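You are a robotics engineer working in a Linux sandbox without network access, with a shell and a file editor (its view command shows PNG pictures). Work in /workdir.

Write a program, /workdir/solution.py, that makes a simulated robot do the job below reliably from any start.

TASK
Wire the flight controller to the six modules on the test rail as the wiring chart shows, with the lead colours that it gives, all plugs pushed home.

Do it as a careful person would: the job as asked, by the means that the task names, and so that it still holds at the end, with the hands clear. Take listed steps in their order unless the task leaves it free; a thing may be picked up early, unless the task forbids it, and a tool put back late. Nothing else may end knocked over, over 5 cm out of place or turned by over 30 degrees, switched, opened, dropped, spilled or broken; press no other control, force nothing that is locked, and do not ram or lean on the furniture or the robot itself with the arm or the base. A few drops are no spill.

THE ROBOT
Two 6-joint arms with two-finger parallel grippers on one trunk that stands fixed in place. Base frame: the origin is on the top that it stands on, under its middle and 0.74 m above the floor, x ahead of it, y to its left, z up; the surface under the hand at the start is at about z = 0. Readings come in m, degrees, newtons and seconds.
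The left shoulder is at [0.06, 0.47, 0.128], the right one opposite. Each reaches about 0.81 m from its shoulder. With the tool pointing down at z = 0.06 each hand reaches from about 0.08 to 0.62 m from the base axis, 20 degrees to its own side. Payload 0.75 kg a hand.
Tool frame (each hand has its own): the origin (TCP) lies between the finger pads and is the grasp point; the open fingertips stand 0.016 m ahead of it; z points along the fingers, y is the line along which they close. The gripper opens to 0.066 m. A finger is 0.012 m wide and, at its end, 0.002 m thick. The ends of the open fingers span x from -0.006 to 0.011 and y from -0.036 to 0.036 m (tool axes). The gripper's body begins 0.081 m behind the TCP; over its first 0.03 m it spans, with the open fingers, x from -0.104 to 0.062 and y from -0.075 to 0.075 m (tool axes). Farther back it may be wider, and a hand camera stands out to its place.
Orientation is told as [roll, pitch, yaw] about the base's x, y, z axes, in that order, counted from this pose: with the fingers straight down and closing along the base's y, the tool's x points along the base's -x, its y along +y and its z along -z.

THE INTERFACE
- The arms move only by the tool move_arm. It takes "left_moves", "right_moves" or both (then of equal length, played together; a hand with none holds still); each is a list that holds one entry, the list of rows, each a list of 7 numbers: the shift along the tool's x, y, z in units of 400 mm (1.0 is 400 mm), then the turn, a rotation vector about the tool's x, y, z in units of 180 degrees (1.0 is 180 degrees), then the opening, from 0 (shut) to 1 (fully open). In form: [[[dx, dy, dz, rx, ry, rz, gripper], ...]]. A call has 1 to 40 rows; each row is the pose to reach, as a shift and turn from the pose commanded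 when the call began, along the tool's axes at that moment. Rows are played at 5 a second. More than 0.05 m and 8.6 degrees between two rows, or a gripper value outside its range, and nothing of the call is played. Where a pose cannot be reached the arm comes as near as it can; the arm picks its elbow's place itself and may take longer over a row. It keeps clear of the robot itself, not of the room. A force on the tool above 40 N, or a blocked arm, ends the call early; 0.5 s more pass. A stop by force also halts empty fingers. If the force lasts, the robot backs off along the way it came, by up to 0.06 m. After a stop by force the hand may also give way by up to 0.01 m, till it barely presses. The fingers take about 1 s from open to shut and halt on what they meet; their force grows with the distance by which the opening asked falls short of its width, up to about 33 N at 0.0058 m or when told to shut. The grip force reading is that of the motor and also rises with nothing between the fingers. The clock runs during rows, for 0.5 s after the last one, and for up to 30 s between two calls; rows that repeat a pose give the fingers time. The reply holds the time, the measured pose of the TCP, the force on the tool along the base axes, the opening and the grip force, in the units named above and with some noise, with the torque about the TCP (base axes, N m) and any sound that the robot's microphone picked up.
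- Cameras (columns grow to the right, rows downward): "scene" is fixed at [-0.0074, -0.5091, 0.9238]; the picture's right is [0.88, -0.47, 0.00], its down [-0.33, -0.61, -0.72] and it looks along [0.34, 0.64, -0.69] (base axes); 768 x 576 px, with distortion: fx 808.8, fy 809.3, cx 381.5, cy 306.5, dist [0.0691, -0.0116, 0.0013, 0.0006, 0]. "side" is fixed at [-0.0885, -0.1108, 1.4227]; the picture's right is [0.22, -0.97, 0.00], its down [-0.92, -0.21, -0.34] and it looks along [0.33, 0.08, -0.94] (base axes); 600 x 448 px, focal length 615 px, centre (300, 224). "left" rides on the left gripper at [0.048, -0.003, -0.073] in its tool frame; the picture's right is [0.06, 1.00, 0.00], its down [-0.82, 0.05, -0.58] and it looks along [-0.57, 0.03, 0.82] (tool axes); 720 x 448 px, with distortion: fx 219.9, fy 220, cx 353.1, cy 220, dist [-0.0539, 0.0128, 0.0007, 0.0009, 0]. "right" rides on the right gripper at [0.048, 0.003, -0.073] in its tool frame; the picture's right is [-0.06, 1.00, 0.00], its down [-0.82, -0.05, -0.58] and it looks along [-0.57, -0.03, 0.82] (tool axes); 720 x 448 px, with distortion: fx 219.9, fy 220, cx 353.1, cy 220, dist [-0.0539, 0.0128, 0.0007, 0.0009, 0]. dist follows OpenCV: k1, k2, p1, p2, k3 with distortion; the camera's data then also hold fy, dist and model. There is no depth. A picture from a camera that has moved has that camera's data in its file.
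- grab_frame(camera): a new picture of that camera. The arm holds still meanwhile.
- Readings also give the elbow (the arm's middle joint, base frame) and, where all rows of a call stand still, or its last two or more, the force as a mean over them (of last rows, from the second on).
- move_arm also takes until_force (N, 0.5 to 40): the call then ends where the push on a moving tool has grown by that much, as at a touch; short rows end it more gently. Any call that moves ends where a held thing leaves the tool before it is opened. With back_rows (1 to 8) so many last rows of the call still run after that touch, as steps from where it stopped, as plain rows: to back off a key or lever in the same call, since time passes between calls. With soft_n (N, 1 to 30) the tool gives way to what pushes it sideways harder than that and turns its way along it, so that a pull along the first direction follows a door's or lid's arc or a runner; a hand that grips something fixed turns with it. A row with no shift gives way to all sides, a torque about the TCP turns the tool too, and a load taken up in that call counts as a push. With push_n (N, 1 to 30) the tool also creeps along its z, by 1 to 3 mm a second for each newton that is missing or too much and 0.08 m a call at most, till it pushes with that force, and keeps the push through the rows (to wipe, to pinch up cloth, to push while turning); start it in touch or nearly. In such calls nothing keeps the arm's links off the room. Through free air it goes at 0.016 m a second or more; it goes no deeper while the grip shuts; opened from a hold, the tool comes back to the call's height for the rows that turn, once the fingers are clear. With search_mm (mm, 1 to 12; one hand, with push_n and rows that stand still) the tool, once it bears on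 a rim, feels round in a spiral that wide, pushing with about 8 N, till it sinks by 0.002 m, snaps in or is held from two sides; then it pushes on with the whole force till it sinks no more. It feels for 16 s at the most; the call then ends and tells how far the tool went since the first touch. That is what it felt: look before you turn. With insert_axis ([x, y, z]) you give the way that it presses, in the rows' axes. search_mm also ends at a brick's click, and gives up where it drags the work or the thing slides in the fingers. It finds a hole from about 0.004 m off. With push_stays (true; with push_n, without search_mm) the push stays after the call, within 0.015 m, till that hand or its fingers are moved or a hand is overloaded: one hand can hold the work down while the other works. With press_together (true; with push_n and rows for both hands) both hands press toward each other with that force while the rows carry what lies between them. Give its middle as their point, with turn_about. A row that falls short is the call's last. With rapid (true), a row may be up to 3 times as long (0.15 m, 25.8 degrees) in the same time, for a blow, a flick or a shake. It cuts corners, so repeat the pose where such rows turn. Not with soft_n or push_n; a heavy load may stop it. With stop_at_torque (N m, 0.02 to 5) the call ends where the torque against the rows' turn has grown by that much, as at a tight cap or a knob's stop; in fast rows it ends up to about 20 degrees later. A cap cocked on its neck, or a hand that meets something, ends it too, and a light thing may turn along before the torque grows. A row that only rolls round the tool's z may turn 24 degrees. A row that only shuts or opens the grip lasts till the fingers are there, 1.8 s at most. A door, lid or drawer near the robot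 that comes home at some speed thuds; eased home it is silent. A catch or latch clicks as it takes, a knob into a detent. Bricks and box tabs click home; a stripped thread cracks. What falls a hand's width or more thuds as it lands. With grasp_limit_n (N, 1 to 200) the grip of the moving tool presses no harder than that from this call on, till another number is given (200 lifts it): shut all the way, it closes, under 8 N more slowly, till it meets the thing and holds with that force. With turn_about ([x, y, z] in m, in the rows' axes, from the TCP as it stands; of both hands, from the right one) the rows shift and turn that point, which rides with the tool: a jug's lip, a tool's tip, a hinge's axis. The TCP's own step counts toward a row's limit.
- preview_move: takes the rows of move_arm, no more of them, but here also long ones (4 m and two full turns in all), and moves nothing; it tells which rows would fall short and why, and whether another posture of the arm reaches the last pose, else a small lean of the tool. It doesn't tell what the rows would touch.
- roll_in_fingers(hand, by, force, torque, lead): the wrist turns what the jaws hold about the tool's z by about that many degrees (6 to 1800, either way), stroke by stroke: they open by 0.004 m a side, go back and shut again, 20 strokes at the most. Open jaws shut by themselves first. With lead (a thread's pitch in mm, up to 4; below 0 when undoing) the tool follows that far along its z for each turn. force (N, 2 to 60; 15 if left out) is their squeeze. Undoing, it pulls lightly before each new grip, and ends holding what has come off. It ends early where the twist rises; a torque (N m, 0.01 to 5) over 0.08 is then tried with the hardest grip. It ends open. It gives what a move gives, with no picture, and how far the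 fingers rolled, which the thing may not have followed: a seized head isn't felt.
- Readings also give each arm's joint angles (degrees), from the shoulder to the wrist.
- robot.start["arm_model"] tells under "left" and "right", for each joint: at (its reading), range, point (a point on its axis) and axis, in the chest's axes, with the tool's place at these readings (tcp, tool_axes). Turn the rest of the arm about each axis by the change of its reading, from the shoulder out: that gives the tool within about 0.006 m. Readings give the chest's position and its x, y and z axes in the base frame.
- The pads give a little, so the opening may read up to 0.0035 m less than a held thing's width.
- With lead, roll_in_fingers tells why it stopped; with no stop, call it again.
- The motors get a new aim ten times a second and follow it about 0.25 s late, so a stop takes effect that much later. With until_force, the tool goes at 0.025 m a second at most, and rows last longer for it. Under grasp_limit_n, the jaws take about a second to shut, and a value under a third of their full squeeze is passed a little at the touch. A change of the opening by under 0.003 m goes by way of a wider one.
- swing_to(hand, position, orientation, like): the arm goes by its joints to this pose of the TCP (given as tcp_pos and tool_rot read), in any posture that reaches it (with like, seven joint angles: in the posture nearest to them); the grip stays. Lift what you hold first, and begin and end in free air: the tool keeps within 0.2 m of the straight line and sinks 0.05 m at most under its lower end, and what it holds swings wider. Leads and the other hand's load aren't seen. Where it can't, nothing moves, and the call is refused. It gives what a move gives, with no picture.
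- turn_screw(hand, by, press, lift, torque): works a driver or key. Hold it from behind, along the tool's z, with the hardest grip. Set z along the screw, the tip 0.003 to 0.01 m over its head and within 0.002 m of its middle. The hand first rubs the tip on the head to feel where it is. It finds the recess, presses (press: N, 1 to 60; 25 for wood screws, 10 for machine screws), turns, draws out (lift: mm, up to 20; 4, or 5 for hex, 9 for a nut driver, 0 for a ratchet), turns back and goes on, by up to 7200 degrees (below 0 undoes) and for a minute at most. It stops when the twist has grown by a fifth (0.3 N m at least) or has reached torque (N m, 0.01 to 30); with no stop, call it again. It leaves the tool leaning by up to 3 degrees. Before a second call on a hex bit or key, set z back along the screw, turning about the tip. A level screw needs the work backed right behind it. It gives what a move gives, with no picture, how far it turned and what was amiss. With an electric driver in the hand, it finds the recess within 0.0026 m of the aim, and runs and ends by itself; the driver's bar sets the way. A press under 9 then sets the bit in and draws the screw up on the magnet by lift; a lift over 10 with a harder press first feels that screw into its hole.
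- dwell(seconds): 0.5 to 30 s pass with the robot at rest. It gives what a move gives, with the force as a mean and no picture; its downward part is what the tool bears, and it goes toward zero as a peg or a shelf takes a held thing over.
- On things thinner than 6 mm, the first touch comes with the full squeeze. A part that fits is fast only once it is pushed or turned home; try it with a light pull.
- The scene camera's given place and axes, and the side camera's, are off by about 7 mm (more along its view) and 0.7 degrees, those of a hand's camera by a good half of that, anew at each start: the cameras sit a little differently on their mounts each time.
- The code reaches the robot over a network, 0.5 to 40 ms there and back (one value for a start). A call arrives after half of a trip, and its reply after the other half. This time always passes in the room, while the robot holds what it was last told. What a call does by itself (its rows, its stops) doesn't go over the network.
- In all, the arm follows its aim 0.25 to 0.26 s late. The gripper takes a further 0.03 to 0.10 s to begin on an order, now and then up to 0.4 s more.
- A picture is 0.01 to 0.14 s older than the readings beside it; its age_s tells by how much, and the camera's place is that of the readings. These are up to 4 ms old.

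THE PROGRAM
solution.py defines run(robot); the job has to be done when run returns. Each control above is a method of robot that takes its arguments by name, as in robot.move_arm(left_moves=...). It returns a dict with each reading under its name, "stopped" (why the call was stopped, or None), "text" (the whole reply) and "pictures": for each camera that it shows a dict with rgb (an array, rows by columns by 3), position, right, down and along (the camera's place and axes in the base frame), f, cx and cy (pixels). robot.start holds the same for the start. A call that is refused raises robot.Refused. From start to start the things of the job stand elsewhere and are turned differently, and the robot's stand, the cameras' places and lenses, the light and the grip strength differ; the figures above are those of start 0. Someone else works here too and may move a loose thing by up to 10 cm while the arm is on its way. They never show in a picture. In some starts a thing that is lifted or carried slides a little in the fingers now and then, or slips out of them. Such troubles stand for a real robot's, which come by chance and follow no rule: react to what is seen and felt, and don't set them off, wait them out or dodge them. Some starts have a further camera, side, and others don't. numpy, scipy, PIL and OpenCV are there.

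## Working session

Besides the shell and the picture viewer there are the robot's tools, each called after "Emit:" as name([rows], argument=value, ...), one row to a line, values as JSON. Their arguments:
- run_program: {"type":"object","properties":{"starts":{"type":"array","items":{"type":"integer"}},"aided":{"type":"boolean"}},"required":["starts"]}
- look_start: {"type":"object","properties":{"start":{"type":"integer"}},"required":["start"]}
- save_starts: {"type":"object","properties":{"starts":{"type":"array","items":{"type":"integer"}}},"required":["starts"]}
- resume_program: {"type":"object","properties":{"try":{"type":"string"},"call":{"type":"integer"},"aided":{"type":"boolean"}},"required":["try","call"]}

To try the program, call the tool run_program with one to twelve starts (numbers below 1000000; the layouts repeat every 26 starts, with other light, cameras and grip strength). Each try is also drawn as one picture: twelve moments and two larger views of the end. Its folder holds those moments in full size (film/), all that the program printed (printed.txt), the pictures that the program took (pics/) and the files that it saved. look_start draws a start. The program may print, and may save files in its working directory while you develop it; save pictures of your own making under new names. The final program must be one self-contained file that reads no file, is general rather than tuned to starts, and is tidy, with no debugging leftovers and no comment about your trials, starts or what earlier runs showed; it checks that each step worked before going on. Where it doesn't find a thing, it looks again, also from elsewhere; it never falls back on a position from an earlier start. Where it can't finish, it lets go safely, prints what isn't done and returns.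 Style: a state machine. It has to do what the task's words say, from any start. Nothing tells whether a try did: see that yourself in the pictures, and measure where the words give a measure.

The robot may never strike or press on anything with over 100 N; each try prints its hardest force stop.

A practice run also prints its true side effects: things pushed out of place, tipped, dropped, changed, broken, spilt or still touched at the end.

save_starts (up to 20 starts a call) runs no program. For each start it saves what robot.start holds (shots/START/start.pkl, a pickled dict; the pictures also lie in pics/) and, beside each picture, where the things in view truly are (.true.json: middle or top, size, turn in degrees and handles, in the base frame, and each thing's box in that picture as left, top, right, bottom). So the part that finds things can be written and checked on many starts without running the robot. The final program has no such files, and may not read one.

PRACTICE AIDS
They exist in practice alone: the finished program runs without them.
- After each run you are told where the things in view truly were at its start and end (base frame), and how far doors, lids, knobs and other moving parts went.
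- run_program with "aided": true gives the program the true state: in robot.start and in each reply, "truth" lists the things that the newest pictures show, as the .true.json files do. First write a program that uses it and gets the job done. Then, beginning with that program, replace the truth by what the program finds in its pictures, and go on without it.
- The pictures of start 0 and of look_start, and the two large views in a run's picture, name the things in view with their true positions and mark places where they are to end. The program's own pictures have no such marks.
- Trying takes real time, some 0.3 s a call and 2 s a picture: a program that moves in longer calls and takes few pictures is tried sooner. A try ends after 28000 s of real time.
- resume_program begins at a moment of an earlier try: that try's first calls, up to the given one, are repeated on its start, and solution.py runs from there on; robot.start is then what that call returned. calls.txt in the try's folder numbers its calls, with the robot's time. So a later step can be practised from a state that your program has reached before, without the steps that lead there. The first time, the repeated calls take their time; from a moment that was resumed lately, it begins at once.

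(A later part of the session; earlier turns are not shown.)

```bash
cd /workdir; sed -n 430,900p solution.py
```

```text
        keys, words = sift.detectAndCompute(cv2.cvtColor(picture.rgb, cv2.COLOR_RGB2GRAY), mask)
        small = [k for k, key in enumerate(keys) if key.size < 9]
        picture.features = (np.array([keys[k].pt for k in small]), words[small]) if len(small) > 2 else ([], [])
    return picture.features


def feature_tracks(pictures, poses):
    """Features seen in three pictures or more: for each sighting its picture, its track and its pixel."""
    found = [features_of(picture) for picture in pictures]
    first = np.cumsum([0] + [len(pixels) for pixels, _ in found])
    usable = [i for i, (pixels, _) in enumerate(found) if len(pixels)]
    rays = {i: pictures[i].rays(found[i][0]) @ poses[i][:3, :3].T for i in usable}
    links = [(0, 0)]
    for i, j in itertools.combinations(usable, 2):
        for best, second in cv2.BFMatcher().knnMatch(found[i][1], found[j][1], 2):
            if best.distance < 0.72 * second.distance:
                normal = np.cross(poses[j][:3, 3] - poses[i][:3, 3], rays[i][best.queryIdx])
                if abs(normal @ rays[j][best.trainIdx]) < 0.06 * np.linalg.norm(normal):
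                    links.append((first[i] + best.queryIdx, first[j] + best.trainIdx))
    graph = coo_matrix((np.ones(len(links)), np.array(links).T), shape=(first[-1] + 1,) * 2)
    track = connected_components(graph, directed=False)[1][:-1]
    shot = np.repeat(np.arange(len(pictures)), np.diff(first))
    counts = np.zeros((len(track) + 1, len(pictures)), int)
    np.add.at(counts, (track, shot), 1)
    keep = ((counts.sum(1) >= 3) & (counts.max(1) == 1))[track]
    pixels = np.concatenate([np.reshape(pixels, (-1, 2)) for pixels, _ in found])
    return shot[keep], np.unique(track[keep], return_inverse=True)[1], pixels[keep]


def summed(index, values):
    total = np.zeros((index.max() + 1,) + values.shape[1:])
    np.add.at(total, index, values)
    return total


def calibrate(arm):
    """Bundle adjustment of the survey pictures: finds the joints' offsets and how the camera sits on the hand.

    Leaves the points that it found in arm.room (base frame). False if the pictures don't bear it out."""
    pictures, errors = arm.survey, arm.errors.copy()

    def poses_with(values):
        return np.array([picture.pose_with(values) for picture in pictures])

    def misses(poses, points):
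        seen = np.einsum("nji,nj->ni", poses[shot, :3, :3], points[track] - poses[shot, :3, 3])
        return pictures[0].pixels(seen) - pixels

    poses = poses_with(errors)
    shot, track, pixels = feature_tracks(pictures, poses)
    if len(shot) < 150:
        return False
    rays = np.einsum("nij,nj->ni", poses[shot, :3, :3], pictures[0].rays(pixels))
    across = np.eye(3) - rays[:, :, None] * rays[:, None, :]
    points = np.linalg.solve(summed(track, across) + 1e-9 * np.eye(3), summed(track, across @ poses[shot, :3, 3:]))[..., 0]
    far = np.linalg.norm(points[track] - poses[shot, :3, 3], axis=1)
    wild = summed(track, (np.linalg.norm(misses(poses, points), axis=1) > 18) | (far > 0.8) | (far < 0.03)) > 0
    keep = ~wild[track]
    if keep.sum() < 150:
        return False
    shot, track, pixels, points = shot[keep], (np.cumsum(~wild) - 1)[track[keep]], pixels[keep], points[~wild]

    for step in range(18):
        miss = misses(poses, points)
        weight = 4 / (1 + (miss ** 2).sum(1) / max(0.3, 5 * 0.75 ** step) ** 2)
        by_error = np.stack([misses(poses_with(errors + d), points) - miss for d in 1e-6 * np.eye(12)], -1) / 1e-6
        by_point = np.stack([misses(poses, points + d) - miss for d in 1e-6 * np.eye(3)], -1) / 1e-6
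        weighted = (by_point * weight[:, None, None]).transpose(0, 2, 1)
        own = np.linalg.inv(summed(track, weighted @ by_point) + 10 * np.eye(3))
        mixed, pull = summed(track, weighted @ by_error), summed(track, weighted @ miss[..., None])
        normal = (np.einsum("n,nai,naj->ij", weight, by_error, by_error) + np.diag(ERROR_SPREAD ** -2.0)
                  - np.einsum("pai,paj->ij", mixed, own @ mixed))
        slope = (np.einsum("n,nai,na->i", weight, by_error, miss) + errors / ERROR_SPREAD ** 2
                 - np.einsum("pai,pa->i", mixed, (own @ pull)[..., 0]))
        change = -np.linalg.solve(normal, slope)
        errors, points = errors + change, points - (own @ (pull + mixed @ change[:, None]))[..., 0]
        poses = poses_with(errors)

    miss = np.linalg.norm(misses(poses, points), axis=1)
    if np.median(miss) > 0.6:
        return False
    arm.errors, arm.room = errors, points[summed(track, miss > 1) == 0]
    for picture in pictures:
        picture.refresh()
    return True


# --------------------------------------------------------------------------- the rail

def on_rail(points, margin=0.0):
    return (points[..., 0] > -margin) & (points[..., 0] < RAIL_DEPTH + margin) & (np.abs(points[..., 1]) < RAIL_END + margin)


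def paleness(picture):
    return picture.rgb.min(2).astype(np.float32)


def socket_pattern(size, margin):
    """A socket's dark mouth in its pale rim, at so many metres a pixel."""
    half = np.ceil((SOCKET_RIM / 2 + margin) / size).astype(int)
    y, z = np.meshgrid(*[np.abs(np.arange(-n, n + 1)) * size for n in half])

    def inside(extent):
        return np.clip((extent[0] / 2 - y) / size + 0.5, 0, 1) * np.clip((extent[1] / 2 - z) / size + 0.5, 0, 1)

    pattern = 0.25 + 0.75 * inside(SOCKET_RIM) - 0.85 * inside(SOCKET_MOUTH)
    return cv2.GaussianBlur(pattern.astype(np.float32), (0, 0), 0.0005 / size, borderType=cv2.BORDER_REPLICATE)


def spot_controller(picture):
    """The best match to the controller's row of numbered sockets: its score, and the rail's frame in the arm's."""
    size, best = 0.001, (0.0, None)
    face = np.full((31, 175), 0.25, np.float32)
    socket = socket_pattern(size, 0.001)
    rows, columns = np.array(socket.shape) // 2
    for number, y in enumerate(PORT_Y, 1):
        column = int(round(87 - y / size))
        face[23 - rows:24 + rows, column - columns:column + columns + 1] = socket
        digit = np.zeros((31 * 4, 175 * 4), np.uint8)
        cv2.putText(digit, str(number), (4 * column - 20, 58), cv2.FONT_HERSHEY_SIMPLEX, 2.0, 255, 7)
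        face += cv2.resize(digit, face.shape[::-1], interpolation=cv2.INTER_AREA) / np.float32(255)
    face = cv2.GaussianBlur(face, (0, 0), 0.8)
    pale, (x0, y0, _) = paleness(picture), picture.pose[:3, 3]
    for yaw in (-9, -6, -3, 0, 3, 6, 9):
        for ahead in np.arange(0.06, 0.34, 0.005):
            frame = pose(euler(0, 0, yaw), (x0, y0, 0)) @ pose(place=(ahead, 0, 0))
            points = apply(frame, grid((0, 0.25, SOCKET_Z + 0.043), (0, -size, 0), (0, 0, -size), 500, 71))
            scores = cv2.matchTemplate(picture.sample(pale, points), face, cv2.TM_CCOEFF_NORMED)
            _, score, _, (column, row) = cv2.minMaxLoc(scores)
            if score > best[0]:
                best = score, pose(frame[:3, :3], points[row + 23, column + 87] - [0, 0, SOCKET_Z])
    return best


def sight_sockets(picture):
    """The points of the rail's face where something shows that looks like a socket."""
    size, eye = 0.0004, picture.pose[:3, 3]
    pattern = socket_pattern(size, 0.0002)
    points = grid((0, eye[1] + 0.16, SOCKET_Z + 0.04), (0, -size, 0), (0, 0, -size), 800, 200)
    where = picture.project(points)
    scores = cv2.matchTemplate(read_at(paleness(picture), where), pattern, cv2.TM_CCOEFF_NORMED)
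    hidden = (read_at(picture.clear, where) < 0.99).astype(np.float32)
    hidden = cv2.matchTemplate(hidden, np.ones_like(pattern), cv2.TM_CCORR) > 0.5
    peaks = (scores > 0.55) & (scores >= cv2.dilate(scores, np.ones((15, 15)))) & ~hidden
    marks = []
    for row, column in np.argwhere(peaks[1:-1, 1:-1]) + 1:
        offset = [0, vertex(*scores[row, column - 1:column + 2]), vertex(*scores[row - 1:row + 2, column])]
        marks.append(points[row + pattern.shape[0] // 2, column + pattern.shape[1] // 2] - size * np.array(offset))
    return [mark for mark in marks if -eye[0] / ((mark - eye) ** 2).sum() > 2.6]


def set_frame(arm, frame):
    arm.frame = frame
    for picture in arm.survey:
        picture.refresh()


def on_face(eyes, marks, change):
    """Where the rays from eyes through marks meet the rail's face after a change of the frame."""
    start, ray = apply(change, eyes), (marks - eyes) @ change[:3, :3].T
    return (start - ray * start[:, :1] / ray[:, :1])[:, 1:]


def vote_on_rail(eyes, marks):
    """The change of the frame that brings the most marks onto sockets."""
    best, cell = (0, np.eye(4)), 0.0015
    for yaw, ahead in itertools.product(np.arange(-9, 9.1, 0.5), np.arange(-0.03, 0.031, 0.003)):
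        change = pose(euler(0, 0, yaw), marks.mean(0) + (ahead, 0, 0)) @ pose(place=-marks.mean(0))
        y, z = on_face(eyes, marks, change).T
        votes, by_y, by_z = np.histogram2d((SOCKET_Y - y[:, None]).ravel(), np.repeat(SOCKET_Z - z, len(SOCKET_Y)),
                                           (np.arange(-0.075, 0.075, cell), np.arange(-0.015, 0.015, cell)))
        _, count, _, (column, row) = cv2.minMaxLoc(cv2.GaussianBlur(votes, (0, 0), 1.2))
        if count > best[0]:
            best = count, shifted(change, (0, by_y[row] + cell / 2, by_z[column] + cell / 2))
    return best[1]


def fit_rail(arm):
    """Move the arm's frame till the sockets in its survey pictures lie where the rail has them. True if they do."""
    foot = arm.points[0] * [1, 1, 0]
    for reach in (None, 0.004, 0.002):
        sightings = [(picture.pose[:3, 3], mark) for picture in arm.survey for mark in sight_sockets(picture)]
        if len(sightings) < 8:
            return False
        eyes, marks = np.array(sightings).transpose(1, 0, 2)
        if reach is None:
            set_frame(arm, vote_on_rail(eyes, marks) @ arm.frame)
            continue
        sockets = np.c_[SOCKET_Y[np.abs(marks[:, 1:2] - SOCKET_Y).argmin(1)], np.full(len(marks), SOCKET_Z)]
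        near = np.linalg.norm(marks[:, 1:] - sockets, axis=1) < 1.5 * reach
        if near.sum() < 8:
            return False
        eyes, marks, sockets = eyes[near], marks[near], sockets[near]
        fineness = -eyes[:, :1] / ((marks - eyes) ** 2).sum(1)[:, None] / 0.002

        def misses(step):
            change = nudged(np.eye(4), step)
            return np.r_[((on_face(eyes, marks, change) - sockets) * fineness).ravel(), apply(change @ arm.frame, foot)[2] / 0.001]

        fit = least_squares(misses, np.zeros(6), loss="cauchy", f_scale=reach / 0.002, x_scale=0.001)
        set_frame(arm, nudged(np.eye(4), fit.x) @ arm.frame)
    good = np.hypot(*fit.fun[:-1].reshape(-1, 2).T) < 2
    return good.sum() >= 10 and len(set(sockets[good, 0])) >= 4


# --------------------------------------------------------------------------- colours

def ramp(value, low, high):
    return np.clip((value - low) / (high - low), 0, 1)


def tint(rgb):
    """Colour without brightness as a complex number: 0 for grey, its angle the hue."""
    rgb = np.asarray(rgb, np.float32) + 2
    red, green, blue = np.moveaxis(rgb / rgb.sum(-1, keepdims=True), -1, 0)
    return (red - (green + blue) / 2) + 1j * np.float32(0.866) * (green - blue)


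def shades(picture):
    """For each pixel, how surely it shows each paint, something white or of metal, or something black."""
    if picture.layers is None:
        rgb = picture.rgb / picture.arm.white
        smooth = cv2.GaussianBlur(rgb, (0, 0), 0.5)
        colour, light = tint(smooth), smooth.mean(2)
        mat = picture.arm.mat
        is_mat = (np.abs(colour - mat) < 0.45 * abs(mat)) * picture.clear
        coarse = [cv2.resize(layer, None, fx=1 / 8, fy=1 / 8, interpolation=cv2.INTER_AREA) for layer in (light * is_mat, is_mat)]
        near, weight = [cv2.GaussianBlur(layer, (0, 0), 1.5) + 0.02 * cv2.GaussianBlur(layer, (0, 0), 10) for layer in coarse]
        light = light / cv2.resize((near + 1e-3) / (weight + 1e-5), light.shape[::-1])
        layers = {}
        for name, (paint, spread) in PAINTS.items():
            share = (colour - 0.6 * mat) / (tint(paint) - 0.6 * mat)
            stray = np.abs(np.degrees(np.angle(share))) / spread
            layers[name] = ramp(np.abs(share), 0.25, 0.7) * ramp(stray, 1.3, 0.7) * ramp(light, 0.15, 0.3)
        grey = ramp((colour / mat).real, 0.9, 0.3)
        layers["white"] = ramp(light + (0.45 + picture.shadow) * grey, 1.25, 1.85) * ramp(np.abs(colour), 0.16, 0.09)
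        layers["black"] = ramp(light, 0.75, 0.4) * ramp(np.abs(colour), 0.3, 0.15)
        picture.layers = {name: layer.astype(np.float32) for name, layer in layers.items()}
    return picture.layers


def learn_colours(arm):
    """The camera's colour cast from the brightest grey things behind the rail, and the tint of the bench."""
    behind = grid((0.06, 0.25, 0.0), (0, -0.005, 0), (0.003, 0, 0.005), 100, 50)
    bench = grid((-0.02, 0.25, 0.0), (0, -0.005, 0), (-0.005, 0, 0), 100, 50)
    seen = [np.concatenate([picture.sample(picture.rgb, points)[picture.sample(picture.clear, points) > 0.99]
                            for picture in arm.survey]).astype(np.float32) for points in (behind, bench)]
    grey = seen[0][(np.abs(tint(seen[0])) < 0.1) & (seen[0].min(1) > 110) & (seen[0].max(1) < 250)]
    white = np.median(grey / grey.mean(1, keepdims=True), 0) if len(grey) else np.ones(3)
    arm.white = white.astype(np.float32)
    arm.mat = tint(np.median(seen[1], 0) / arm.white)


# --------------------------------------------------------------------------- plugs

def block(start, end, width, height, bevel):
    """Corners of a bevelled block that lies along x."""
    signs = np.array(list(itertools.product((-1, 1), repeat=3)))
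    half = np.array([end - start, width, height]) / 2
    return np.concatenate([signs * (half - bevel * (1 - axis)) for axis in np.eye(3)]) + [(start + end) / 2, 0, 0]


def cone(start, end, first, last):
    angles = np.arange(10) * np.pi / 5
    return np.array([(x, r * np.cos(a), r * np.sin(a)) for x, r in ((start, first), (end, last)) for a in angles])


PARTS = {"shell": block(0.009, TIP, 0.0102, 0.0053, 0.0004), "body": block(-0.010, 0.010, 0.014, 0.010, 0.0009),
         "boot": cone(-0.010, -TIP, 0.0029, 0.002), "stub": cone(-TIP, -0.024, 0.00175, 0.00175)}


class Outline:
    """The outline of one part of a plug in a picture."""

    def __init__(self, picture, plug, part):
        points = PARTS[part]
        pixels = picture.project(apply(plug, points))
        order = cv2.convexHull(pixels.astype(np.float32), returnPoints=False)[:, 0]
        self.part, self.points, self.pixels = part, points[order], pixels[order]
        along = np.roll(self.pixels, -1, 0) - self.pixels
        self.lengths = np.maximum(np.linalg.norm(along, axis=1), 1e-9)
        self.outward = along[:, ::-1] * [1, -1] / self.lengths[:, None]

    def depth(self, pixels):
        """How far pixels lie within it."""
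        return ((self.pixels * self.outward).sum(1) - pixels @ self.outward.T).min(-1)

    def marks(self, spacing):
        """Points of the plug, spread evenly along the outline, with the way out at each."""
        ends = np.cumsum(self.lengths)
        way = np.arange(spacing / 2, ends[-1], spacing)
        side = np.searchsorted(ends, way)
        share = ((ends[side] - way) / self.lengths[side])[:, None]
        return self.points[side] * share + np.roll(self.points, -1, 0)[side] * (1 - share), self.outward[side]


def outlines(picture, plug):
    """The outlines of a plug's parts, the farthest part first. A shell that is in the rail has none."""
    eye = apply(inverse(plug), picture.pose[:3, 3])[0]
    order = sorted(PARTS, key=lambda part: -max(PARTS[part][:, 0].min() - eye, eye - PARTS[part][:, 0].max()))
    sunk = on_rail(apply(plug, (TIP - 0.003, 0, 0)))
    return [Outline(picture, plug, part) for part in order if not (sunk and part == "shell")]


def shade_of(part, colour):
    return {"shell": "white", "boot": "black"}.get(part, colour)


def plug_edges(picture, colour, plug, reach):
    """Where the plug's outline truly shows, within reach pixels: points, ways out, pixels found, weights."""
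    shapes, found = outlines(picture, plug), []
    steps = np.arange(-reach - 2, reach + 2.1, 0.5)
    for rank, shape in enumerate(shapes):
        points, outward = shape.marks(max(1.5, shape.lengths.sum() / 60))
        pixels = picture.project(apply(plug, points))
        keep = np.ones(len(points), bool)
        if shape.part == "stub":
            keep = points[:, 0] > PARTS["stub"][:, 0].max() - 1e-5
        for other_rank, other in enumerate(shapes):
            alike = shade_of(other.part, colour) == shade_of(shape.part, colour)
            if other_rank > rank or (alike and other is not shape):
                keep &= other.depth(pixels + outward) < 0
        if not keep.any():
            continue
        points, outward = points[keep], outward[keep]
        lines = pixels[keep][:, None] + steps[:, None] * outward[:, None]
        shade = read_at(shades(picture)[shade_of(shape.part, colour)], lines)
        rgb = cv2.GaussianBlur(read_at(picture.rgb, lines).astype(np.float32), (5, 1), 1.0)
        slope = np.linalg.norm(rgb[:, 5:-3] - rgb[:, 3:-5], axis=2)
        drop = np.clip(shade[:, 1:-7] - shade[:, 7:-1], 0, 1)
        score = drop * slope / (1 + (steps[4:-4] / reach) ** 2)
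        rows, best = np.arange(len(score)), np.clip(score.argmax(1), 1, score.shape[1] - 2)
        for _ in range(2):
            best = np.clip(best + slope[rows[:, None], best[:, None] + [-1, 0, 1]].argmax(1) - 1, 1, score.shape[1] - 2)
        offset = steps[4 + best] + 0.5 * np.array([vertex(*slope[k, b - 1:b + 2]) for k, b in enumerate(best)])
        edge = pixels[keep] + offset[:, None] * outward
        weight = (ramp(drop[rows, best], 0.2, 0.7) * ramp(slope[rows, best], 4, 25)
                  * (read_at(picture.clear_inside, edge) > 0.99) * (0.5 if shape.part == "boot" else 1))
        found.append((points, outward, edge, weight))
    return [np.concatenate(column) for column in zip(*found)] if found else None


def agreement(picture, colour, plug):
    """Up to 1: whether body, shell and boot show where they should, and the paint ends there. None if out of sight."""
    shapes, layers = outlines(picture, plug), shades(picture)
    pixels = np.concatenate([shape.pixels for shape in shapes])
    low, high = pixels.min(0), pixels.max(0)
    size = np.linalg.norm(high - low)
    margin = 0.15 * size
    pixels = np.stack(np.meshgrid(*np.linspace(low - margin, high + margin, 44).T), -1).reshape(-1, 2)
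    clear = read_at(picture.clear_inside, pixels) > 0.99
    depths = np.array([shape.depth(pixels) for shape in shapes])
    shown, weights = [], []
    for rank, shape in enumerate(shapes):
        inside = (depths[rank] > 0.01 * size) & (depths[rank + 1:] < -0.01 * size).all(0)
        if shape.part == "body":
            body = depths[rank]
            if (inside & clear).sum() < 0.6 * max(inside.sum(), 1):
                return None
        if shape.part != "stub" and (inside & clear).sum() >= 3:
            shown.append(read_at(layers[shade_of(shape.part, colour)], pixels[inside & clear]).mean())
            weights.append({"body": 0.55, "shell": 0.3, "boot": 0.15}[shape.part])
    rim = clear & (body > -0.09 * size) & (depths.max(0) < -0.02 * size - 0.5)
    spill = read_at(layers[colour], pixels[rim]).mean() if rim.any() else 0
    return float(np.average(shown, weights=weights) - 0.7 * spill) if shown else None


def fit_plug(pictures, colour, start, spread, reaches=(0.004, 0.002, 0.001, 0.001)):
    """The pose near start that explains the pictures best, and its agreement with them.

    spread tells how far it may be off along and about the plug's own axes."""
    step, spread = np.zeros(6), np.asarray(spread)

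    def plug(values):
        return start @ nudged(np.eye(4), values * spread)

    for reach in reaches:
        views = []
        for picture in pictures:
            scale = picture.focal[0] / np.linalg.norm((picture.pose - plug(step))[:3, 3])
            pixels = max(2, round(reach * scale))
            edges = picture.shows(plug(step)[:3, 3]) and plug_edges(picture, colour, plug(step), pixels)
            if edges:
                views.append((picture, 0.25 * pixels, *edges))
        if not views:
            return start, 0.0
        tolerance = np.concatenate([np.full(len(view[2]), view[1]) for view in views])
        weight = np.concatenate([view[5] for view in views])

        def misses(values):
            trial = plug(values)
            return np.concatenate([((picture.project(apply(trial, points)) - edge) * outward).sum(1)
                                   for picture, _, points, outward, edge, _ in views])

        miss = misses(step)
        slopes = np.stack([misses(step + d) - miss for d in 1e-3 * np.eye(6)], 1) / 1e-3
        change = np.zeros(6)
        for slack in (3, 1.5, 1, 1):
            trust = weight / (1 + ((miss + slopes @ change) / (slack * tolerance)) ** 2) / (2 * tolerance) ** 2
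            change = -np.linalg.solve((slopes.T * trust) @ slopes + np.eye(6), (slopes.T * trust) @ miss + step)
        step = step + change
    scores = [agreement(view[0], colour, plug(step)) for view in views]
    return plug(step), float(np.mean([score for score in scores if score is not None] or [0]))


def heading_of(plug):
    return bearing(plug[:2, 0])


def upright(plug):
    """A plug is the same either way up: its pose with z upward."""
    return plug if plug[2, 2] >= 0 else plug @ pose(euler(180, 0, 0))


def roll_of(plug):
    return np.degrees(np.arctan2(upright(plug)[2, 1], upright(plug)[2, 2]))


def boot_of(plug):
    return apply(plug, (-TIP, 0, 0))


def in_socket(plug):
    tip = apply(plug, (TIP, 0, 0))
    return tip[0] > -0.001 and abs(tip[2] - SOCKET_Z) < 0.004 and np.abs(tip[1] - SOCKET_Y).min() < 0.004


def seated(socket, gap=0.0):
    """The pose of a plug that is home in a socket, or so far short of that."""
    return pose(place=(-BODY_HALF[0] - gap, SOCKET_Y[socket], SOCKET_Z))


# --------------------------------------------------------------------------- the leads on the bench

class Plan:
    """The bench from above, put together from pictures: a layer for each lead's colour and one for black."""

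    def __init__(self, pictures, margin):
        self.pictures, self.margin, self.corner = pictures, margin, np.array([0.02, BENCH_END + 0.035]) + margin
        rows, columns = ((2 * self.corner + (BENCH_DEPTH, 0)) / (4 * PLAN_STEP)).astype(int)
        points = grid((*(self.corner - 1.5 * PLAN_STEP), PLAN_Z), (0, -4 * PLAN_STEP, 0), (-4 * PLAN_STEP, 0, 0), columns, rows)

        def fine(layer):
            return cv2.resize(layer.astype(np.float32), None, fx=4, fy=4)

        names, total = (*LEADS, "black"), 1e-30
        layers = np.zeros((len(names), 4 * rows, 4 * columns), np.float32)
        for picture in pictures:
            where = fine(picture.project(points))
            weight = (read_at(picture.clear, where) > 0.99) * fine(sharpness(picture, points) ** 12)
            total = total + weight
            for layer, name in zip(layers, names):
                layer += weight * read_at(shades(picture)[name], where)
        self.layers = dict(zip(names, layers / total * fine(~on_rail(points, 0.008))))

    def at(self, layer, points):
        return read_at(layer, ((self.corner - np.asarray(points)[..., :2]) / PLAN_STEP)[..., ::-1])

    def peaks(self, layer, least, spacing):
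        """The places where a layer is highest, the highest first."""
        peaks = (layer > least) & (layer >= cv2.dilate(layer, np.ones((round(spacing / PLAN_STEP),) * 2)))
        return (self.corner - PLAN_STEP * np.argwhere(peaks))[np.argsort(-layer[peaks])]

    def stuck_plugs(self, colour, sockets):
        """The plugs of a colour that stick in these sockets without being home."""
        fits = [fit_plug(best_views(self.pictures, start), colour, start, LOOSE_SPREAD) for start in (seated(socket, 0.003) for socket in sockets)]
        return [upright(plug) for plug, score in fits if score > 0.6 and in_socket(plug)]

    def plugs(self, colour, taken):
        """The plugs of a colour that lie about, but for those at the taken places; the surest first."""
        places = self.peaks(cv2.GaussianBlur(self.layers[colour], (0, 0), 0.0045 / PLAN_STEP), 0.5, 0.013)
```

```bash
cd /workdir; sed -n 900,1380p solution.py
```

```text
        places = self.peaks(cv2.GaussianBlur(self.layers[colour], (0, 0), 0.0045 / PLAN_STEP), 0.5, 0.013)
        probes = [(colour, 0.45, [(x, y, 0) for x in (-0.007, 0, 0.007) for y in (-0.004, 0.004)]),
                  ("white", 0.3, [(x, y, 0) for x in (0.013, 0.016) for y in (-0.003, 0.003)]),
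                  ("black", 0.25, [(x, 0, 0) for x in (-0.0135, -0.016)]),
                  (colour, 0.15, [(x, 0, 0) for x in (-0.025, -0.030)]),
                  (colour, -0.4, [(x, y, 0) for x in (-0.008, 0.008) for y in (-0.013, 0.013)] + [(0.03, 0, 0)])]
        trials = np.array([pose(euler(0, 0, yaw)) @ pose(place=(x, y, 0))
                           for yaw in range(0, 360, 10) for x in (-0.008, -0.004, 0, 0.004) for y in (-0.007, -0.003, 0, 0.003, 0.007)])
        starts = []
        for place in places[places[:, 0] < self.margin][:40]:
            place = np.r_[place, BODY_HALF[2]]
            scores = sum(weight * self.at(self.layers[name], (trials[:, :3, :3] @ np.transpose(spots)).transpose(0, 2, 1)
                                          + trials[:, None, :3, 3] + place).mean(1) for name, weight, spots in probes)
            for _ in range(2):
                best = scores.argmax()
                starts.append((scores[best], shifted(trials[best], place)))
                scores[np.linalg.norm(trials[:, :3, 3] - trials[best, :3, 3], axis=1) < 0.012] = 0
        found, taken = [], list(taken)
        for likeness, start in sorted(starts, key=lambda item: -item[0])[:8]:
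            if likeness > 0.45 and all(np.linalg.norm(start[:2, 3] - place) > 0.009 for place in taken):
                views = best_views(self.pictures, start)
                plug, score = fit_plug(views, colour, start, LYING_SPREAD)
                if 0.3 < score < 0.8:
                    plug, score = fit_plug(views, colour, plug, LOOSE_SPREAD)
                if score > 0.55 and all(np.linalg.norm(plug[:2, 3] - place) > 0.009 for place in taken):
                    found.append((score, upright(plug)))
                    taken.append(plug[:2, 3])
        return [plug for _, plug in sorted(found, key=lambda item: -item[0])]

    def follow(self, colour, start, headings):
        """The likeliest course of a cable from a point on, a point for each step, and how plainly each step shows."""
        layer = cv2.GaussianBlur(self.layers[colour], (0, 0), 0.001 / PLAN_STEP)
        turns, headings = np.radians([-40, -25, -14, -6, 0, 6, 14, 25, 40]), np.radians(headings)
        courses, gains = np.tile(start[:2], (len(headings), 1, 1)), np.zeros((len(headings), 1))
        for _ in range(CABLE_STEPS):
            angles = headings[:, None] + turns
            steps = CABLE_STEP * np.stack([np.cos(angles), np.sin(angles)], -1)
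            ends = courses[:, -1, None] + steps
            gain = sum(np.minimum(self.at(layer, ends - share * steps), 0.7) for share in (0, 0.5)) / 1.4 - 0.8 * turns ** 2
            order = np.argsort(-(gains.sum(1)[:, None] + gain).ravel())
            cells = np.c_[ends.reshape(-1, 2) / 0.0015, angles.ravel() / 0.15].round().astype(int) @ [1000003, 1009, 1]
            best = order[np.sort(np.unique(cells[order], return_index=True)[1])[:150]]
            courses, ends = courses[best // len(turns)], ends.reshape(-1, 1, 2)[best]
            again = ((courses - ends) ** 2).sum(2).min(1) < 0.0035 ** 2
            courses, headings = np.concatenate([courses, ends], 1), angles.ravel()[best]
            gains = np.c_[gains[best // len(turns)], np.where(again, -0.2, gain.ravel()[best])]
        best = gains.sum(1).argmax()
        return courses[best], gains[best]

    def glimpse(self, colour):
        """The longest piece of a cable that shows on the bench; no points if there is none."""
        thin = cv2.morphologyEx(self.layers[colour], cv2.MORPH_TOPHAT, np.ones((7, 7)))
        places = self.peaks(cv2.GaussianBlur(thin, (0, 0), 0.002 / PLAN_STEP), 0.15, 0.06)
        pieces = [shown_part(*self.follow(colour, place, range(0, 360, 20))) for place in places[on_bench(places, self.margin)][:6]]
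        piece = max(pieces, key=len, default=[])
        if len(piece) > 8:
            piece = shown_part(*self.follow(colour, piece[-4], [bearing(piece[-6] - piece[-4])]))
        return piece if len(piece) > 8 else np.zeros((0, 2))


def shown_part(course, gains):
    """A course as far as its cable shows without a long gap."""
    total = np.cumsum(np.minimum(gains, 0.6) - 0.25)
    lost = np.flatnonzero(np.maximum.accumulate(total) - total > 1.6)
    return course[:1 + total[:lost[0] if len(lost) else None].argmax()]


def on_bench(points, margin=0.0):
    """Whether points lie on the part of the bench that serves for the work, or within a margin of it."""
    return (points[..., 0] > -BENCH_DEPTH - margin) & (points[..., 0] < margin - 0.01) & (np.abs(points[..., 1]) < BENCH_END + margin)


def best_views(pictures, plug):
    place = plug[:3, 3]
    clear = [picture for picture in pictures if picture.shows(place) and picture.sample(picture.clear, place[None]) > 0.99]
    return sorted(clear, key=lambda picture: -sharpness(picture, place))[:2]


def sharpness(picture, points):
    """How finely a picture shows the bench at these points; 1 from 0.25 m straight above."""
    return picture.pose[2, 3] / ((points - picture.pose[:3, 3]) ** 2).sum(-1) / 4


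def plug_points(plug):
    return apply(plug, [(x, y, 0) for x in (-0.009, -0.003, 0.003, 0.009, 0.015) for y in (-0.005, 0, 0.005)])[:, :2]


def distances(these, those):
    """For each of these points the distance to the nearest of those."""
    return cdist(these[..., :2], those[..., :2]).min(1, initial=1.0)


class Lead:
    """What a plan tells of one lead. Its course runs from its first end, which is a loose one if any is in sight."""

    def __init__(self, plan, colour, sockets, home):
        self.colour, self.sockets = colour, sorted(sockets, key=lambda socket: -SOCKET_Y[socket])
        self.open = [socket for socket in self.sockets if socket not in home]
        fixed, self.plugs = [seated(socket) for socket in sockets if socket in home], []
        if self.open:
            self.plugs = plan.stuck_plugs(colour, self.open)
            self.plugs = (self.plugs + plan.plugs(colour, [plug[:2, 3] for plug in fixed + self.plugs]))[:len(self.open)]
        self.ends = self.plugs + fixed
        self.course = self.trace_cable(plan)
        self.points = np.concatenate([self.course, *map(plug_points, self.ends)])
        self.showing = plan.at(plan.layers[colour], self.course) if len(self.course) else np.zeros(0)

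    def trace_cable(self, plan):
        found = [plan.follow(self.colour, boot_of(end), [heading_of(end) + 180]) for end in self.ends]
        if len(found) < 2:
            return shown_part(*found[0]) if found else plan.glimpse(self.colour)
        ways = []
        for (course, gains), other, way in zip(found, self.ends[::-1], (1, -1)):
            misses = distances(course[-12:], boot_of(other)[None])
            ways.append((gains.mean() - min(0.4, 6 * misses.min()), course[:len(course) - 11 + misses.argmin()][::way]))
        return max(ways, key=lambda way: way[0])[1]

    def winding(self):
        """Half turns of its cable once both plugs point at the rail: 1 or -1 without a curl, 1 if its first end is the left."""
        first, last = map(heading_of, self.ends)
        angles = np.unwrap(np.r_[first + 180, bearing(np.diff(self.course, axis=0)), last], period=360)
        return round((angles[-1] - angles[0] + first - last) / 180)

    def loop(self):
        """Points around the room that it takes once it is wired."""
        left, right = SOCKET_Y[self.sockets]
        half, y = CABLE_LENGTH / 2 - 0.005, np.linspace(right - 0.012, left + 0.012, 9)
        depth = np.sqrt(max(half ** 2 - (left - right) ** 2 / 4, 0) * np.maximum(1 - ((y - y.mean()) / (half + 0.01)) ** 2, 0))
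        return np.c_[np.r_[0, boot_of(seated(0))[0] - depth, 0], np.r_[y[0], y, y[-1]]]


# --------------------------------------------------------------------------- the chart

def mosaic(pictures, points):
    """The colour at each point of a grid: the median of the pictures that show it, NaN where none does."""
    stack = []
    for picture in pictures:
        clear = picture.sample(cv2.erode(picture.clear, np.ones((7, 7))), points) > 0.99
        stack.append(np.where(clear[..., None], picture.sample(picture.rgb, points) / picture.arm.white, np.inf))
    stack = np.sort(np.array(stack, np.float32), 0)
    count = np.isfinite(stack).sum(0)
    return np.where(count > 0, np.take_along_axis(stack, np.maximum(count[None] - 1, 0) // 2, 0)[0], np.nan)


def chart_plane(points):
    """The leaning board behind the rail: its frame, with x to the right and y down. None if there is none."""
    points = points[(points[:, 0] > RAIL_DEPTH) & (points[:, 0] < 0.35) & (np.abs(points[:, 1]) < RAIL_END) & (points[:, 2] > 0.03)]
    if len(points) < 12:
        return None
    terms = np.c_[np.ones(len(points)), points[:, 1:]]
    picks = np.random.default_rng(0).integers(len(points), size=(300, 3))
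    near = max((np.abs(terms @ np.linalg.lstsq(terms[pick], points[pick, 0])[0] - points[:, 0]) < 0.003 for pick in picks), key=sum)
    if near.sum() < 10:
        return None
    foot, by_y, by_z = np.linalg.lstsq(terms[near], points[near, 0])[0]
    normal, right = np.array([1, -by_y, -by_z]), np.array([-by_y, -1, 0])
    axes = np.array([right, np.cross(normal, right), normal])
    return pose((axes / np.linalg.norm(axes, axis=1)[:, None]).T, (foot, 0, 0))


def usual_colour(patch):
    """The colour that most of a patch has, lettering aside. None if too little of it was seen."""
    colours = patch.reshape(-1, 3)
    colours = colours[np.isfinite(colours[:, 0])]
    if len(colours) < max(10, 0.3 * patch.size / 3):
        return None
    colours = colours[::1 + len(colours) // 400]
    alike = np.linalg.norm(colours[:, None] - colours, axis=2) < 25
    return np.median(colours[alike[alike.sum(1).argmax()]], 0)


def pair_up(these, those):
    """For each of these colours the index of its like among those, or None if one has no like."""
    if any(colour is None for colour in [*these, *those]):
        return None
    looks = []
    for colours in (np.array(these), np.array(those)):
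        colour, light = tint(colours), colours.max(1) / colours.max()
        strength = ramp(np.abs(colour), 0.08, 0.2)
        looks.append(np.c_[strength * np.cos(np.angle(colour)), strength * np.sin(np.angle(colour)), (1 - strength) * (light - 0.5)])
    unlike = np.linalg.norm(looks[0][:, None] - looks[1], axis=2)
    rows, columns = linear_sum_assignment(unlike)
    return columns if unlike[rows, columns].max() < 0.5 else None


def read_chart(arm):
    """The wiring as {lead colour: (controller socket, module socket)}, or None if the pictures don't tell it."""
    board = chart_plane(apply(arm.frame, arm.room))
    if board is None:
        return None
    flat = mosaic([picture for picture in arm.survey if picture.pose[2, 3] > 0.2],
                  apply(board, grid((-0.3, -0.4, 0), (0.001, 0, 0), (0, 0.001, 0), 600, 390)))
    colour = tint(np.nan_to_num(flat))
    green = (np.abs(colour) > 0.12) & (np.abs(np.angle(colour / tint(CONTROLLER_PAINT))) < 0.5)
    band = cv2.morphologyEx(green.astype(np.uint8), cv2.MORPH_CLOSE, np.ones((9, 25)))
    boxes = cv2.connectedComponentsWithStats(cv2.morphologyEx(band, cv2.MORPH_OPEN, np.ones((15, 15))))[2][1:]
    boxes = [box for box in boxes if 2.5 * box[2] < box[3] and box[3] > 120 and box[4] > 0.7 * box[2] * box[3]]
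    if len(boxes) != 1:
        return None
    left, top, width, height, _ = boxes[0]
    rows, half = np.round(top + (np.arange(6) + 0.5) * height / 6).astype(int), int(height / 6 * 0.36)
    right = left + width + 8
    painted = np.mean(np.abs(colour[np.r_[rows - half + 2, rows + half - 2], right:]) > 0.15, 0) > 0.3
    start, columns = right + painted.argmax(), right + np.flatnonzero(painted[:painted.argmax() + 3 * half * 3])
    if start < right + 30:
        return None
    stripes = [usual_colour(flat[row - 2:row + 3, right:start - 8]) for row in rows]
    labels = [usual_colour(flat[row - half:row + half, columns]) for row in rows]
    near = [picture for picture in arm.survey if picture.pose[2, 3] < 0.2]
    modules = [usual_colour(mosaic([picture for picture in near if abs(picture.pose[1, 3] - y) < 0.12],
                                   grid((0, y + 0.017, SOCKET_Z + 0.008), (0, -0.001, 0), (0, 0, -0.001), 35, 18))) for y in MODULE_Y]
    leads = pair_up(stripes, [np.array(PAINTS[name][0] if name in PAINTS else (220, 220, 220)) for name in LEADS])
    ends = pair_up(labels, modules)
    if leads is None or ends is None:
        return None
    return {LEADS[lead]: (port, len(PORT_Y) + int(end)) for port, (lead, end) in enumerate(zip(leads, ends))}


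# --------------------------------------------------------------------------- finding the rail

# Views as (x, y, z, tilt, yaw): the first ones in the base frame, high over the bench; the near ones at the rail.
REST = {"left": (0.28, 0.47, 0.22, 0, 0), "right": (0.30, -0.36, 0.22, 0, 0)}
FIRST_VIEWS = {
    "left": [(0.36, 0.40, 0.22, 15, -20), (0.30, 0.32, 0.16, 25, 0), (0.40, 0.30, 0.22, 0, 0), (0.41, 0.17, 0.22, 10, 0),
             (0.38, 0.08, 0.20, 10, 0), (0.41, 0.20, 0.15, 10, 0), (0.30, 0.20, 0.24, 35, 0), (0.24, 0.25, 0.15, 20, 10)],
    "right": [(0.36, -0.20, 0.25, 15, 30), (0.30, -0.10, 0.18, 25, 15), (0.41, -0.10, 0.15, 15, 0),
              (0.33, -0.03, 0.19, 10, -10), (0.38, 0.02, 0.14, 25, 35), (0.32, 0.07, 0.15, 30, 45),
              (0.33, -0.02, 0.22, 35, 35)]}
NEAR_VIEWS = {
    "left": [(-0.10, 0.005, 0.10, 35, 30), (-0.06, -0.115, 0.14, 20, 25), (-0.03, -0.175, 0.075, 25, 0),
             (-0.03, -0.095, 0.075, 25, 0), (-0.03, 0.005, 0.075, 25, 0), (-0.10, 0.085, 0.10, 35, -30),
             (-0.03, 0.105, 0.075, 25, 0), (-0.03, 0.195, 0.075, 25, 0), (-0.04, 0.185, 0.12, 25, -15)],
    "right": [(-0.07, -0.15, 0.09, 30, 35), (-0.04, -0.18, 0.075, 25, 10), (-0.03, -0.215, 0.075, 25, 0),
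              (-0.10, -0.235, 0.09, 35, -25), (-0.03, -0.275, 0.075, 25, 0), (-0.06, -0.30, 0.09, 30, 30)]}
VIEW_SHIFTS = [(0, 0, 0), (-0.015, 0.015, 0.005), (-0.02, -0.015, 0.01)]


def view_pose(view):
    return hand_pose(view[:3], *view[3:])


def take_views(arm, views, shift):
    for view in (shifted(view_pose(view), shift) for view in views):
        if arm.reaches(view) and arm.move(view, rest=1):
            arm.survey.append(arm.look())


def find_rail(arm, shift, guide=None):
    """Look over the bench, calibrate the arm and tie its frame to the rail. True if that worked.

    All views are moved by the shift. A guide is an arm that knows already where the rail is."""
    set_frame(arm, np.eye(4))
    take_views(arm, FIRST_VIEWS[arm.name], shift)
    if not calibrate(arm):
        return False
    if guide:
        set_frame(arm, guide.frame)
    else:
        score, rail = max((spot_controller(picture) for picture in arm.survey[-3:]), key=lambda found: found[0])
        if score < 0.55:
            return False
        set_frame(arm, inverse(rail))
    take_views(arm, NEAR_VIEWS[arm.name], shift)
    if not (calibrate(arm) and fit_rail(arm)):
        return False
    learn_colours(arm)
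    return True


# --------------------------------------------------------------------------- where a hand fits

CHART_BOX = (pose(euler(0, 30, 0), (0.07, 0, 0)), (0, -0.21, 0), (0.03, 0.235, 0.32))


def hand_points(opening):
    """Points on the fingers, the camera and the gripper's body, in tool axes."""
    points = [(x, side * (opening / 2 + y), FINGER_END[2] - up)
              for up in (0, 0.005, 0.01, 0.017, 0.025, 0.035, 0.045, 0.056) for side in (1, -1)
              for x in np.linspace(-0.0025 - 0.1 * up, 0.0085 + 0.18 * up, 3) for y in np.linspace(0, 0.002 + 0.57 * up, 3)]
    points += itertools.product((0.035, 0.05, 0.065), (-0.02, 0, 0.02), (-0.062,))
    points += itertools.product((-0.02, 0.02), (-0.075, -0.04, 0.04, 0.075), (-0.05,))
    points += itertools.product((-0.104, -0.06), (-0.035, 0, 0.035), (-0.081, -0.11))
    return np.array(points)


def gap_to(points, frame, low, high):
    """The least distance from some points to a box; below 0 if one lies within it."""
    local = apply(inverse(frame), points)
    beyond = np.maximum(np.subtract(low, local), local - high)
    return float(np.min(np.linalg.norm(np.maximum(beyond, 0), axis=1) + np.minimum(beyond.max(1), 0)))


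def has_room(arms, hand, opening, plugs=()):
    """Whether the hand, there and on its way down, stays off the rail, the chart, the robot and these plugs.

    The cable of a plug in a socket is off the bench for some way: a finger on it would draw the plug."""
    points = apply(hand, hand_points(opening))
    points = np.concatenate([points + [0, 0, up] for up in (0, 0.008, 0.016, 0.024)])
    gaps = [gap_to(points, np.eye(4), *box) for box in RAIL_BOXES] + [gap_to(points, *CHART_BOX)]
    gaps += [gap_to(points, plug, (-0.06 if in_socket(plug) else -TIP, -0.007, -0.005), (0.012, 0.007, 0.005)) for plug in plugs]
    gaps += [distances(points, place[None]).min() - radius for place, radius in posts(arms)]
    return min(gaps) > 0


def posts(arms):
    """The robot's trunk and the feet of its arms, as places on the bench with their radii."""
    return [(arms[0].frame[:2, 3], TRUNK_RADIUS)] + [(arm.shoulder[:2], FOOT_RADIUS) for arm in arms]


def fingers_at(place, tilt, yaw):
    """The hand's pose with the middle of its fingers' ends at a place."""
    return hand_pose(place, tilt, yaw) @ pose(place=-FINGER_END)


def grasp_on(plug, tilt, floor=0.0013):
    """The hand's pose with its fingers on both sides of a plug's body, their ends at least so far over the bench."""
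    place = apply(plug, (-0.002, 0, 0))
    place[2] = max(place[2] - 0.002, floor + 0.0052 * np.sin(np.radians(abs(tilt))))
    return fingers_at(place, tilt, heading_of(plug))


def cable_beside(picture, plug):
    """Whether a cable lies where the fingers would close on a plug."""
    sides = np.concatenate([grid((-0.0085, side * 0.0095, 0), (0.001, 0, 0), (0, side * 0.001, 0), 14, 7) for side in (1, -1)])
    points = apply(pose(euler(0, 0, heading_of(plug)), (*plug[:2, 3], CABLE_RADIUS)), sides)
    paint = np.max([picture.sample(shades(picture)[colour] * picture.clear, points) for colour in LEADS], 0)
    return (paint > 0.5).sum() > 3


def cable_over(picture, colour, plug):
    """Whether a cable of another colour lies on a plug."""
    top = apply(plug, grid((-0.015, -0.005, BODY_HALF[2]), (0.001, 0, 0), (0, 0.001, 0), 24, 11))
    top = top[np.abs(apply(inverse(plug), top)[..., 1]) < np.interp(apply(inverse(plug), top)[..., 0], (-0.010, -0.009), (0.0012, 0.006))]
    paint = np.max([picture.sample(shades(picture)[other], top) for other in LEADS if other != colour], 0)
    return (paint > 0.6).mean() > 0.08


def cable_aside(picture, colour, place, yaw):
    """How far a cable lies to the left of a place, across a direction. None if it isn't there."""
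    across = np.arange(-0.024, 0.0241, 0.0005)
    points = apply(pose(euler(0, 0, yaw), (*place, CABLE_RADIUS)), grid((-0.003, across[0], 0), (0, 0.0005, 0), (0.001, 0, 0), len(across), 7))
    paint = np.convolve(picture.sample(shades(picture)[colour], points).mean(0), np.ones(5) / 5, "same")
    best = (paint - 25 * np.abs(across)).argmax()
    return across[best] if paint[best] > 0.25 else None


# --------------------------------------------------------------------------- what to do next

# A plug is taken to a socket, or with direct false to a better place; a cable is lifted by a pinch and laid down anew.
Take = namedtuple("Take", "lead arm plug socket tilt direct")
Pinch = namedtuple("Pinch", "cost place tilt yaw heading hang tips")
Hoist = namedtuple("Hoist", "lead arm pinch place heading")


def map_cells(points):
    return np.clip(np.round((MAP_CORNER - points[..., :2]) / MAP_STEP), 0, np.subtract(MAP_SHAPE, 1)).astype(np.int32)


def gaps_from(points, filled=False):
    """A map of the bench that tells the distance from some points, or from their hull (below 0 within it)."""
    free, cells = np.ones(MAP_SHAPE, np.uint8), map_cells(points)
    if filled:
        cv2.fillConvexPoly(free, cv2.convexHull(cells[:, ::-1].copy()), 0)
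    free[tuple(cells.T)] = 0
    return MAP_STEP * (cv2.distanceTransform(free, cv2.DIST_L2, 5) - filled * cv2.distanceTransform(1 - free, cv2.DIST_L2, 5))


def least_gap(gaps, points):
    return gaps[tuple(map_cells(points).T)].min()


def apart(points, place):
    return np.linalg.norm(points - place[:2], axis=-1)


class Places:
    """The ways to lay something on the bench, each with its tip at a point and turned to a heading."""

    def __init__(self, outline, headings):
        x, y, heading = (axis.ravel() for axis in np.meshgrid(np.arange(-0.30, -0.03, 0.0125), np.arange(-0.30, 0.31, 0.0125), headings))
        tip = np.c_[x, y]
        points = tip[:, None] + outline[:, :1] * towards(heading)[:, None] + outline[:, 1:] * towards(heading + 90)[:, None]
        fits = on_bench(points + (0.012, 0)).all(1) & on_bench(points).all(1)
        self.tip, self.heading, self.points = tip[fits], heading[fits], points[fits]
        self.ahead, self.left = towards(self.heading), towards(self.heading + 90)
        self.cells = map_cells(self.points) @ np.array([MAP_SHAPE[1], 1], np.int32)

    def at(self, back, left=0.0):
        return self.tip - back * self.ahead + left * self.left

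    def crowding(self, gaps, margin):
        """0 where it keeps that margin, 1 where it touches, more where it overlaps."""
        near = ramp(gaps, margin, 0.002).astype(np.float32).ravel()[self.cells]
        return near.max(1) + 2 * near.mean(1)


LEAD_PLACES = Places(np.array([(x, y) for x in np.linspace(0, -0.165, 12) for y in (-0.036, 0, 0.036)]
                              + [(-0.18, -0.022), (-0.19, 0), (-0.18, 0.022)]), range(-60, 61, 15))
PLUG_PLACES = Places(np.array([(x, y) for x in (-0.005, -0.017, -0.029) for y in (-0.012, 0, 0.012)] + [(-0.04, 0)]), range(-105, 106, 15))


def hoist_path(hoist):
    """The hand's poses to peel a pinched cable off the bench, to carry it, and to lay it down."""
    arm, pinch, place = hoist.arm, hoist.pinch, hoist.place
    swing, ahead, top = hoist.heading - pinch.heading, towards(hoist.heading) * pinch.hang, pinch.hang + 0.03
    if len(hoist.lead.open) == 2 and abs(swing) > 120:
        swing -= np.copysign(180, swing)

    def hand(point, height, share):
        return arm.leaned(fingers_at((*point, height), 0, pinch.yaw + share * swing))

    over = pinch.place + 0.75 * (pinch.tips - pinch.place)
    over[0] = min(over[0], -0.04)
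    over += (arm.shoulder[:2] - over) * max(1 - HAND_RANGE / apart(over, arm.shoulder), 0)
    return ([hand(pinch.place + along * (over - pinch.place), up * top, 0) for along, up in ((0.2, 0.27), (0.63, 0.6), (1, 1))],
            [hand((over + place + 0.9 * ahead) / 2, top, 0.5), hand(place + 0.9 * ahead, top, 1)],
            [hand(place + along * ahead, up * pinch.hang + 0.005, 1) for along, up in ((0.85, 0.9), (0.53, 0.68), (0.18, 0.32), (0, 0))])


class Planner:
    """Picks the next step. A lead is wired only once the room that it sweeps is free of the other loose ones."""

    def __init__(self, arms, leads, record):
        self.arms, self.record, self.all_leads = arms, record, leads
        self.leads = [lead for lead in leads if len(lead.points)]
        self.loose = [lead for lead in self.leads if len(lead.open) == 2]
        self.wired = [lead for lead in self.leads if len(lead.open) < 2]
        self.gaps = {lead: gaps_from(lead.points) for lead in self.leads}
        self.crowding = {lead: LEAD_PLACES.crowding(self.gaps[lead], 0.02 if lead in self.loose else 0.035) for lead in self.leads}
        self.loops = {lead: LEAD_PLACES.crowding(gaps_from(lead.loop(), True), 0.025) for lead in self.leads if lead.open}
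        self.pinch, self.unreadiness = functools.cache(self.pinch), functools.cache(self.unreadiness)
        self.hoist_to, self.hardship = functools.cache(self.hoist_to), functools.cache(self.hardship)

    def near_robot(self, hands):
        return sum(ramp(apart(hands, place), radius + 0.125, radius + 0.1) for place, radius in posts(self.arms))

    def remoteness(self, socket, hands):
        """0 where a hand that gets to this socket has an easy reach, 1 where none reaches."""
        arms = [arm for arm in self.arms if arm.stretch(grasp_on(seated(socket), TILTS[-1])) < MOST_STRETCH]
        return ramp(np.min([apart(hands, arm.shoulder) for arm in arms or self.arms], 0), HAND_RANGE - 0.055, HAND_RANGE - 0.015)

    # -- single plugs

    def other_plugs(self, plug=None):
        return [end for lead in self.leads for end in lead.ends if end is not plug]

    def take(self, lead, plug, socket):
        """The best way to take a plug: straight to its socket if an arm can. None if no hand gets at it."""
        ways = []
        for arm, tilt in itertools.product(self.arms, TILTS):
            hand = grasp_on(plug, tilt)
            stretch = arm.stretch(seated(socket) @ inverse(plug) @ hand)
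            direct = stretch < MOST_STRETCH and tilt > 0      # upright fingers would meet the rail
            cost = (abs(tilt - 20) / 40 + 0.3 * (arm is not self.arms[0]) + 10 * max(arm.stretch(hand) - EASY_STRETCH, 0)
                    + (30 * max(stretch - EASY_STRETCH, 0) if direct else 5) + self.record.misfits[socket, arm.name, tilt])
            ways.append((cost, hand, Take(lead, arm, plug, socket, tilt, direct)))
        for _, hand, take in sorted(ways, key=lambda way: way[0]):
            if abs(heading_of(plug)) < 160 and take.arm.reaches(hand) and has_room(self.arms, hand, PLUG_OPENING, self.other_plugs(plug)):
                return take
        return None

    def takes(self, lead):
        """How to take each of a lead's loose plugs, in the best order. None if the lead has to be laid down anew."""
        if len(lead.plugs) < len(lead.open) or lead.colour in self.record.awkward:
            return None
        plugs = lead.plugs[::-1] if len(lead.open) == 2 and lead.winding() < 0 else lead.plugs
        takes = [self.take(lead, plug, socket) for plug, socket in zip(plugs, lead.open)]
        if None in takes:
            return None
        if len(takes) == 2:
            outward = [side * (SOCKET_Y[take.socket] - take.plug[1, 3]) for side, take in zip((1, -1), takes)]
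            costs = [abs(way) + 10 * max(-0.02 - way, 0) + 0.3 * (not take.direct) for way, take in zip(outward, takes)]
            takes = takes[::-1] if costs[1] < costs[0] else takes
        return takes

    def plug_costs(self, lead, plug, socket, arm):
        """What speaks against each place for a plug of this lead, to be laid there by this arm."""
        places, twins = PLUG_PLACES, [end for end in lead.ends if end is not plug]
        cost = 2 * sum(places.crowding(self.gaps[other], 0.018) for other in self.leads if other is not lead)
        cost += 2 * apart(places.tip, seated(socket)[:, 3]) + np.abs(places.heading) / 150
        for twin in twins[:1]:
```

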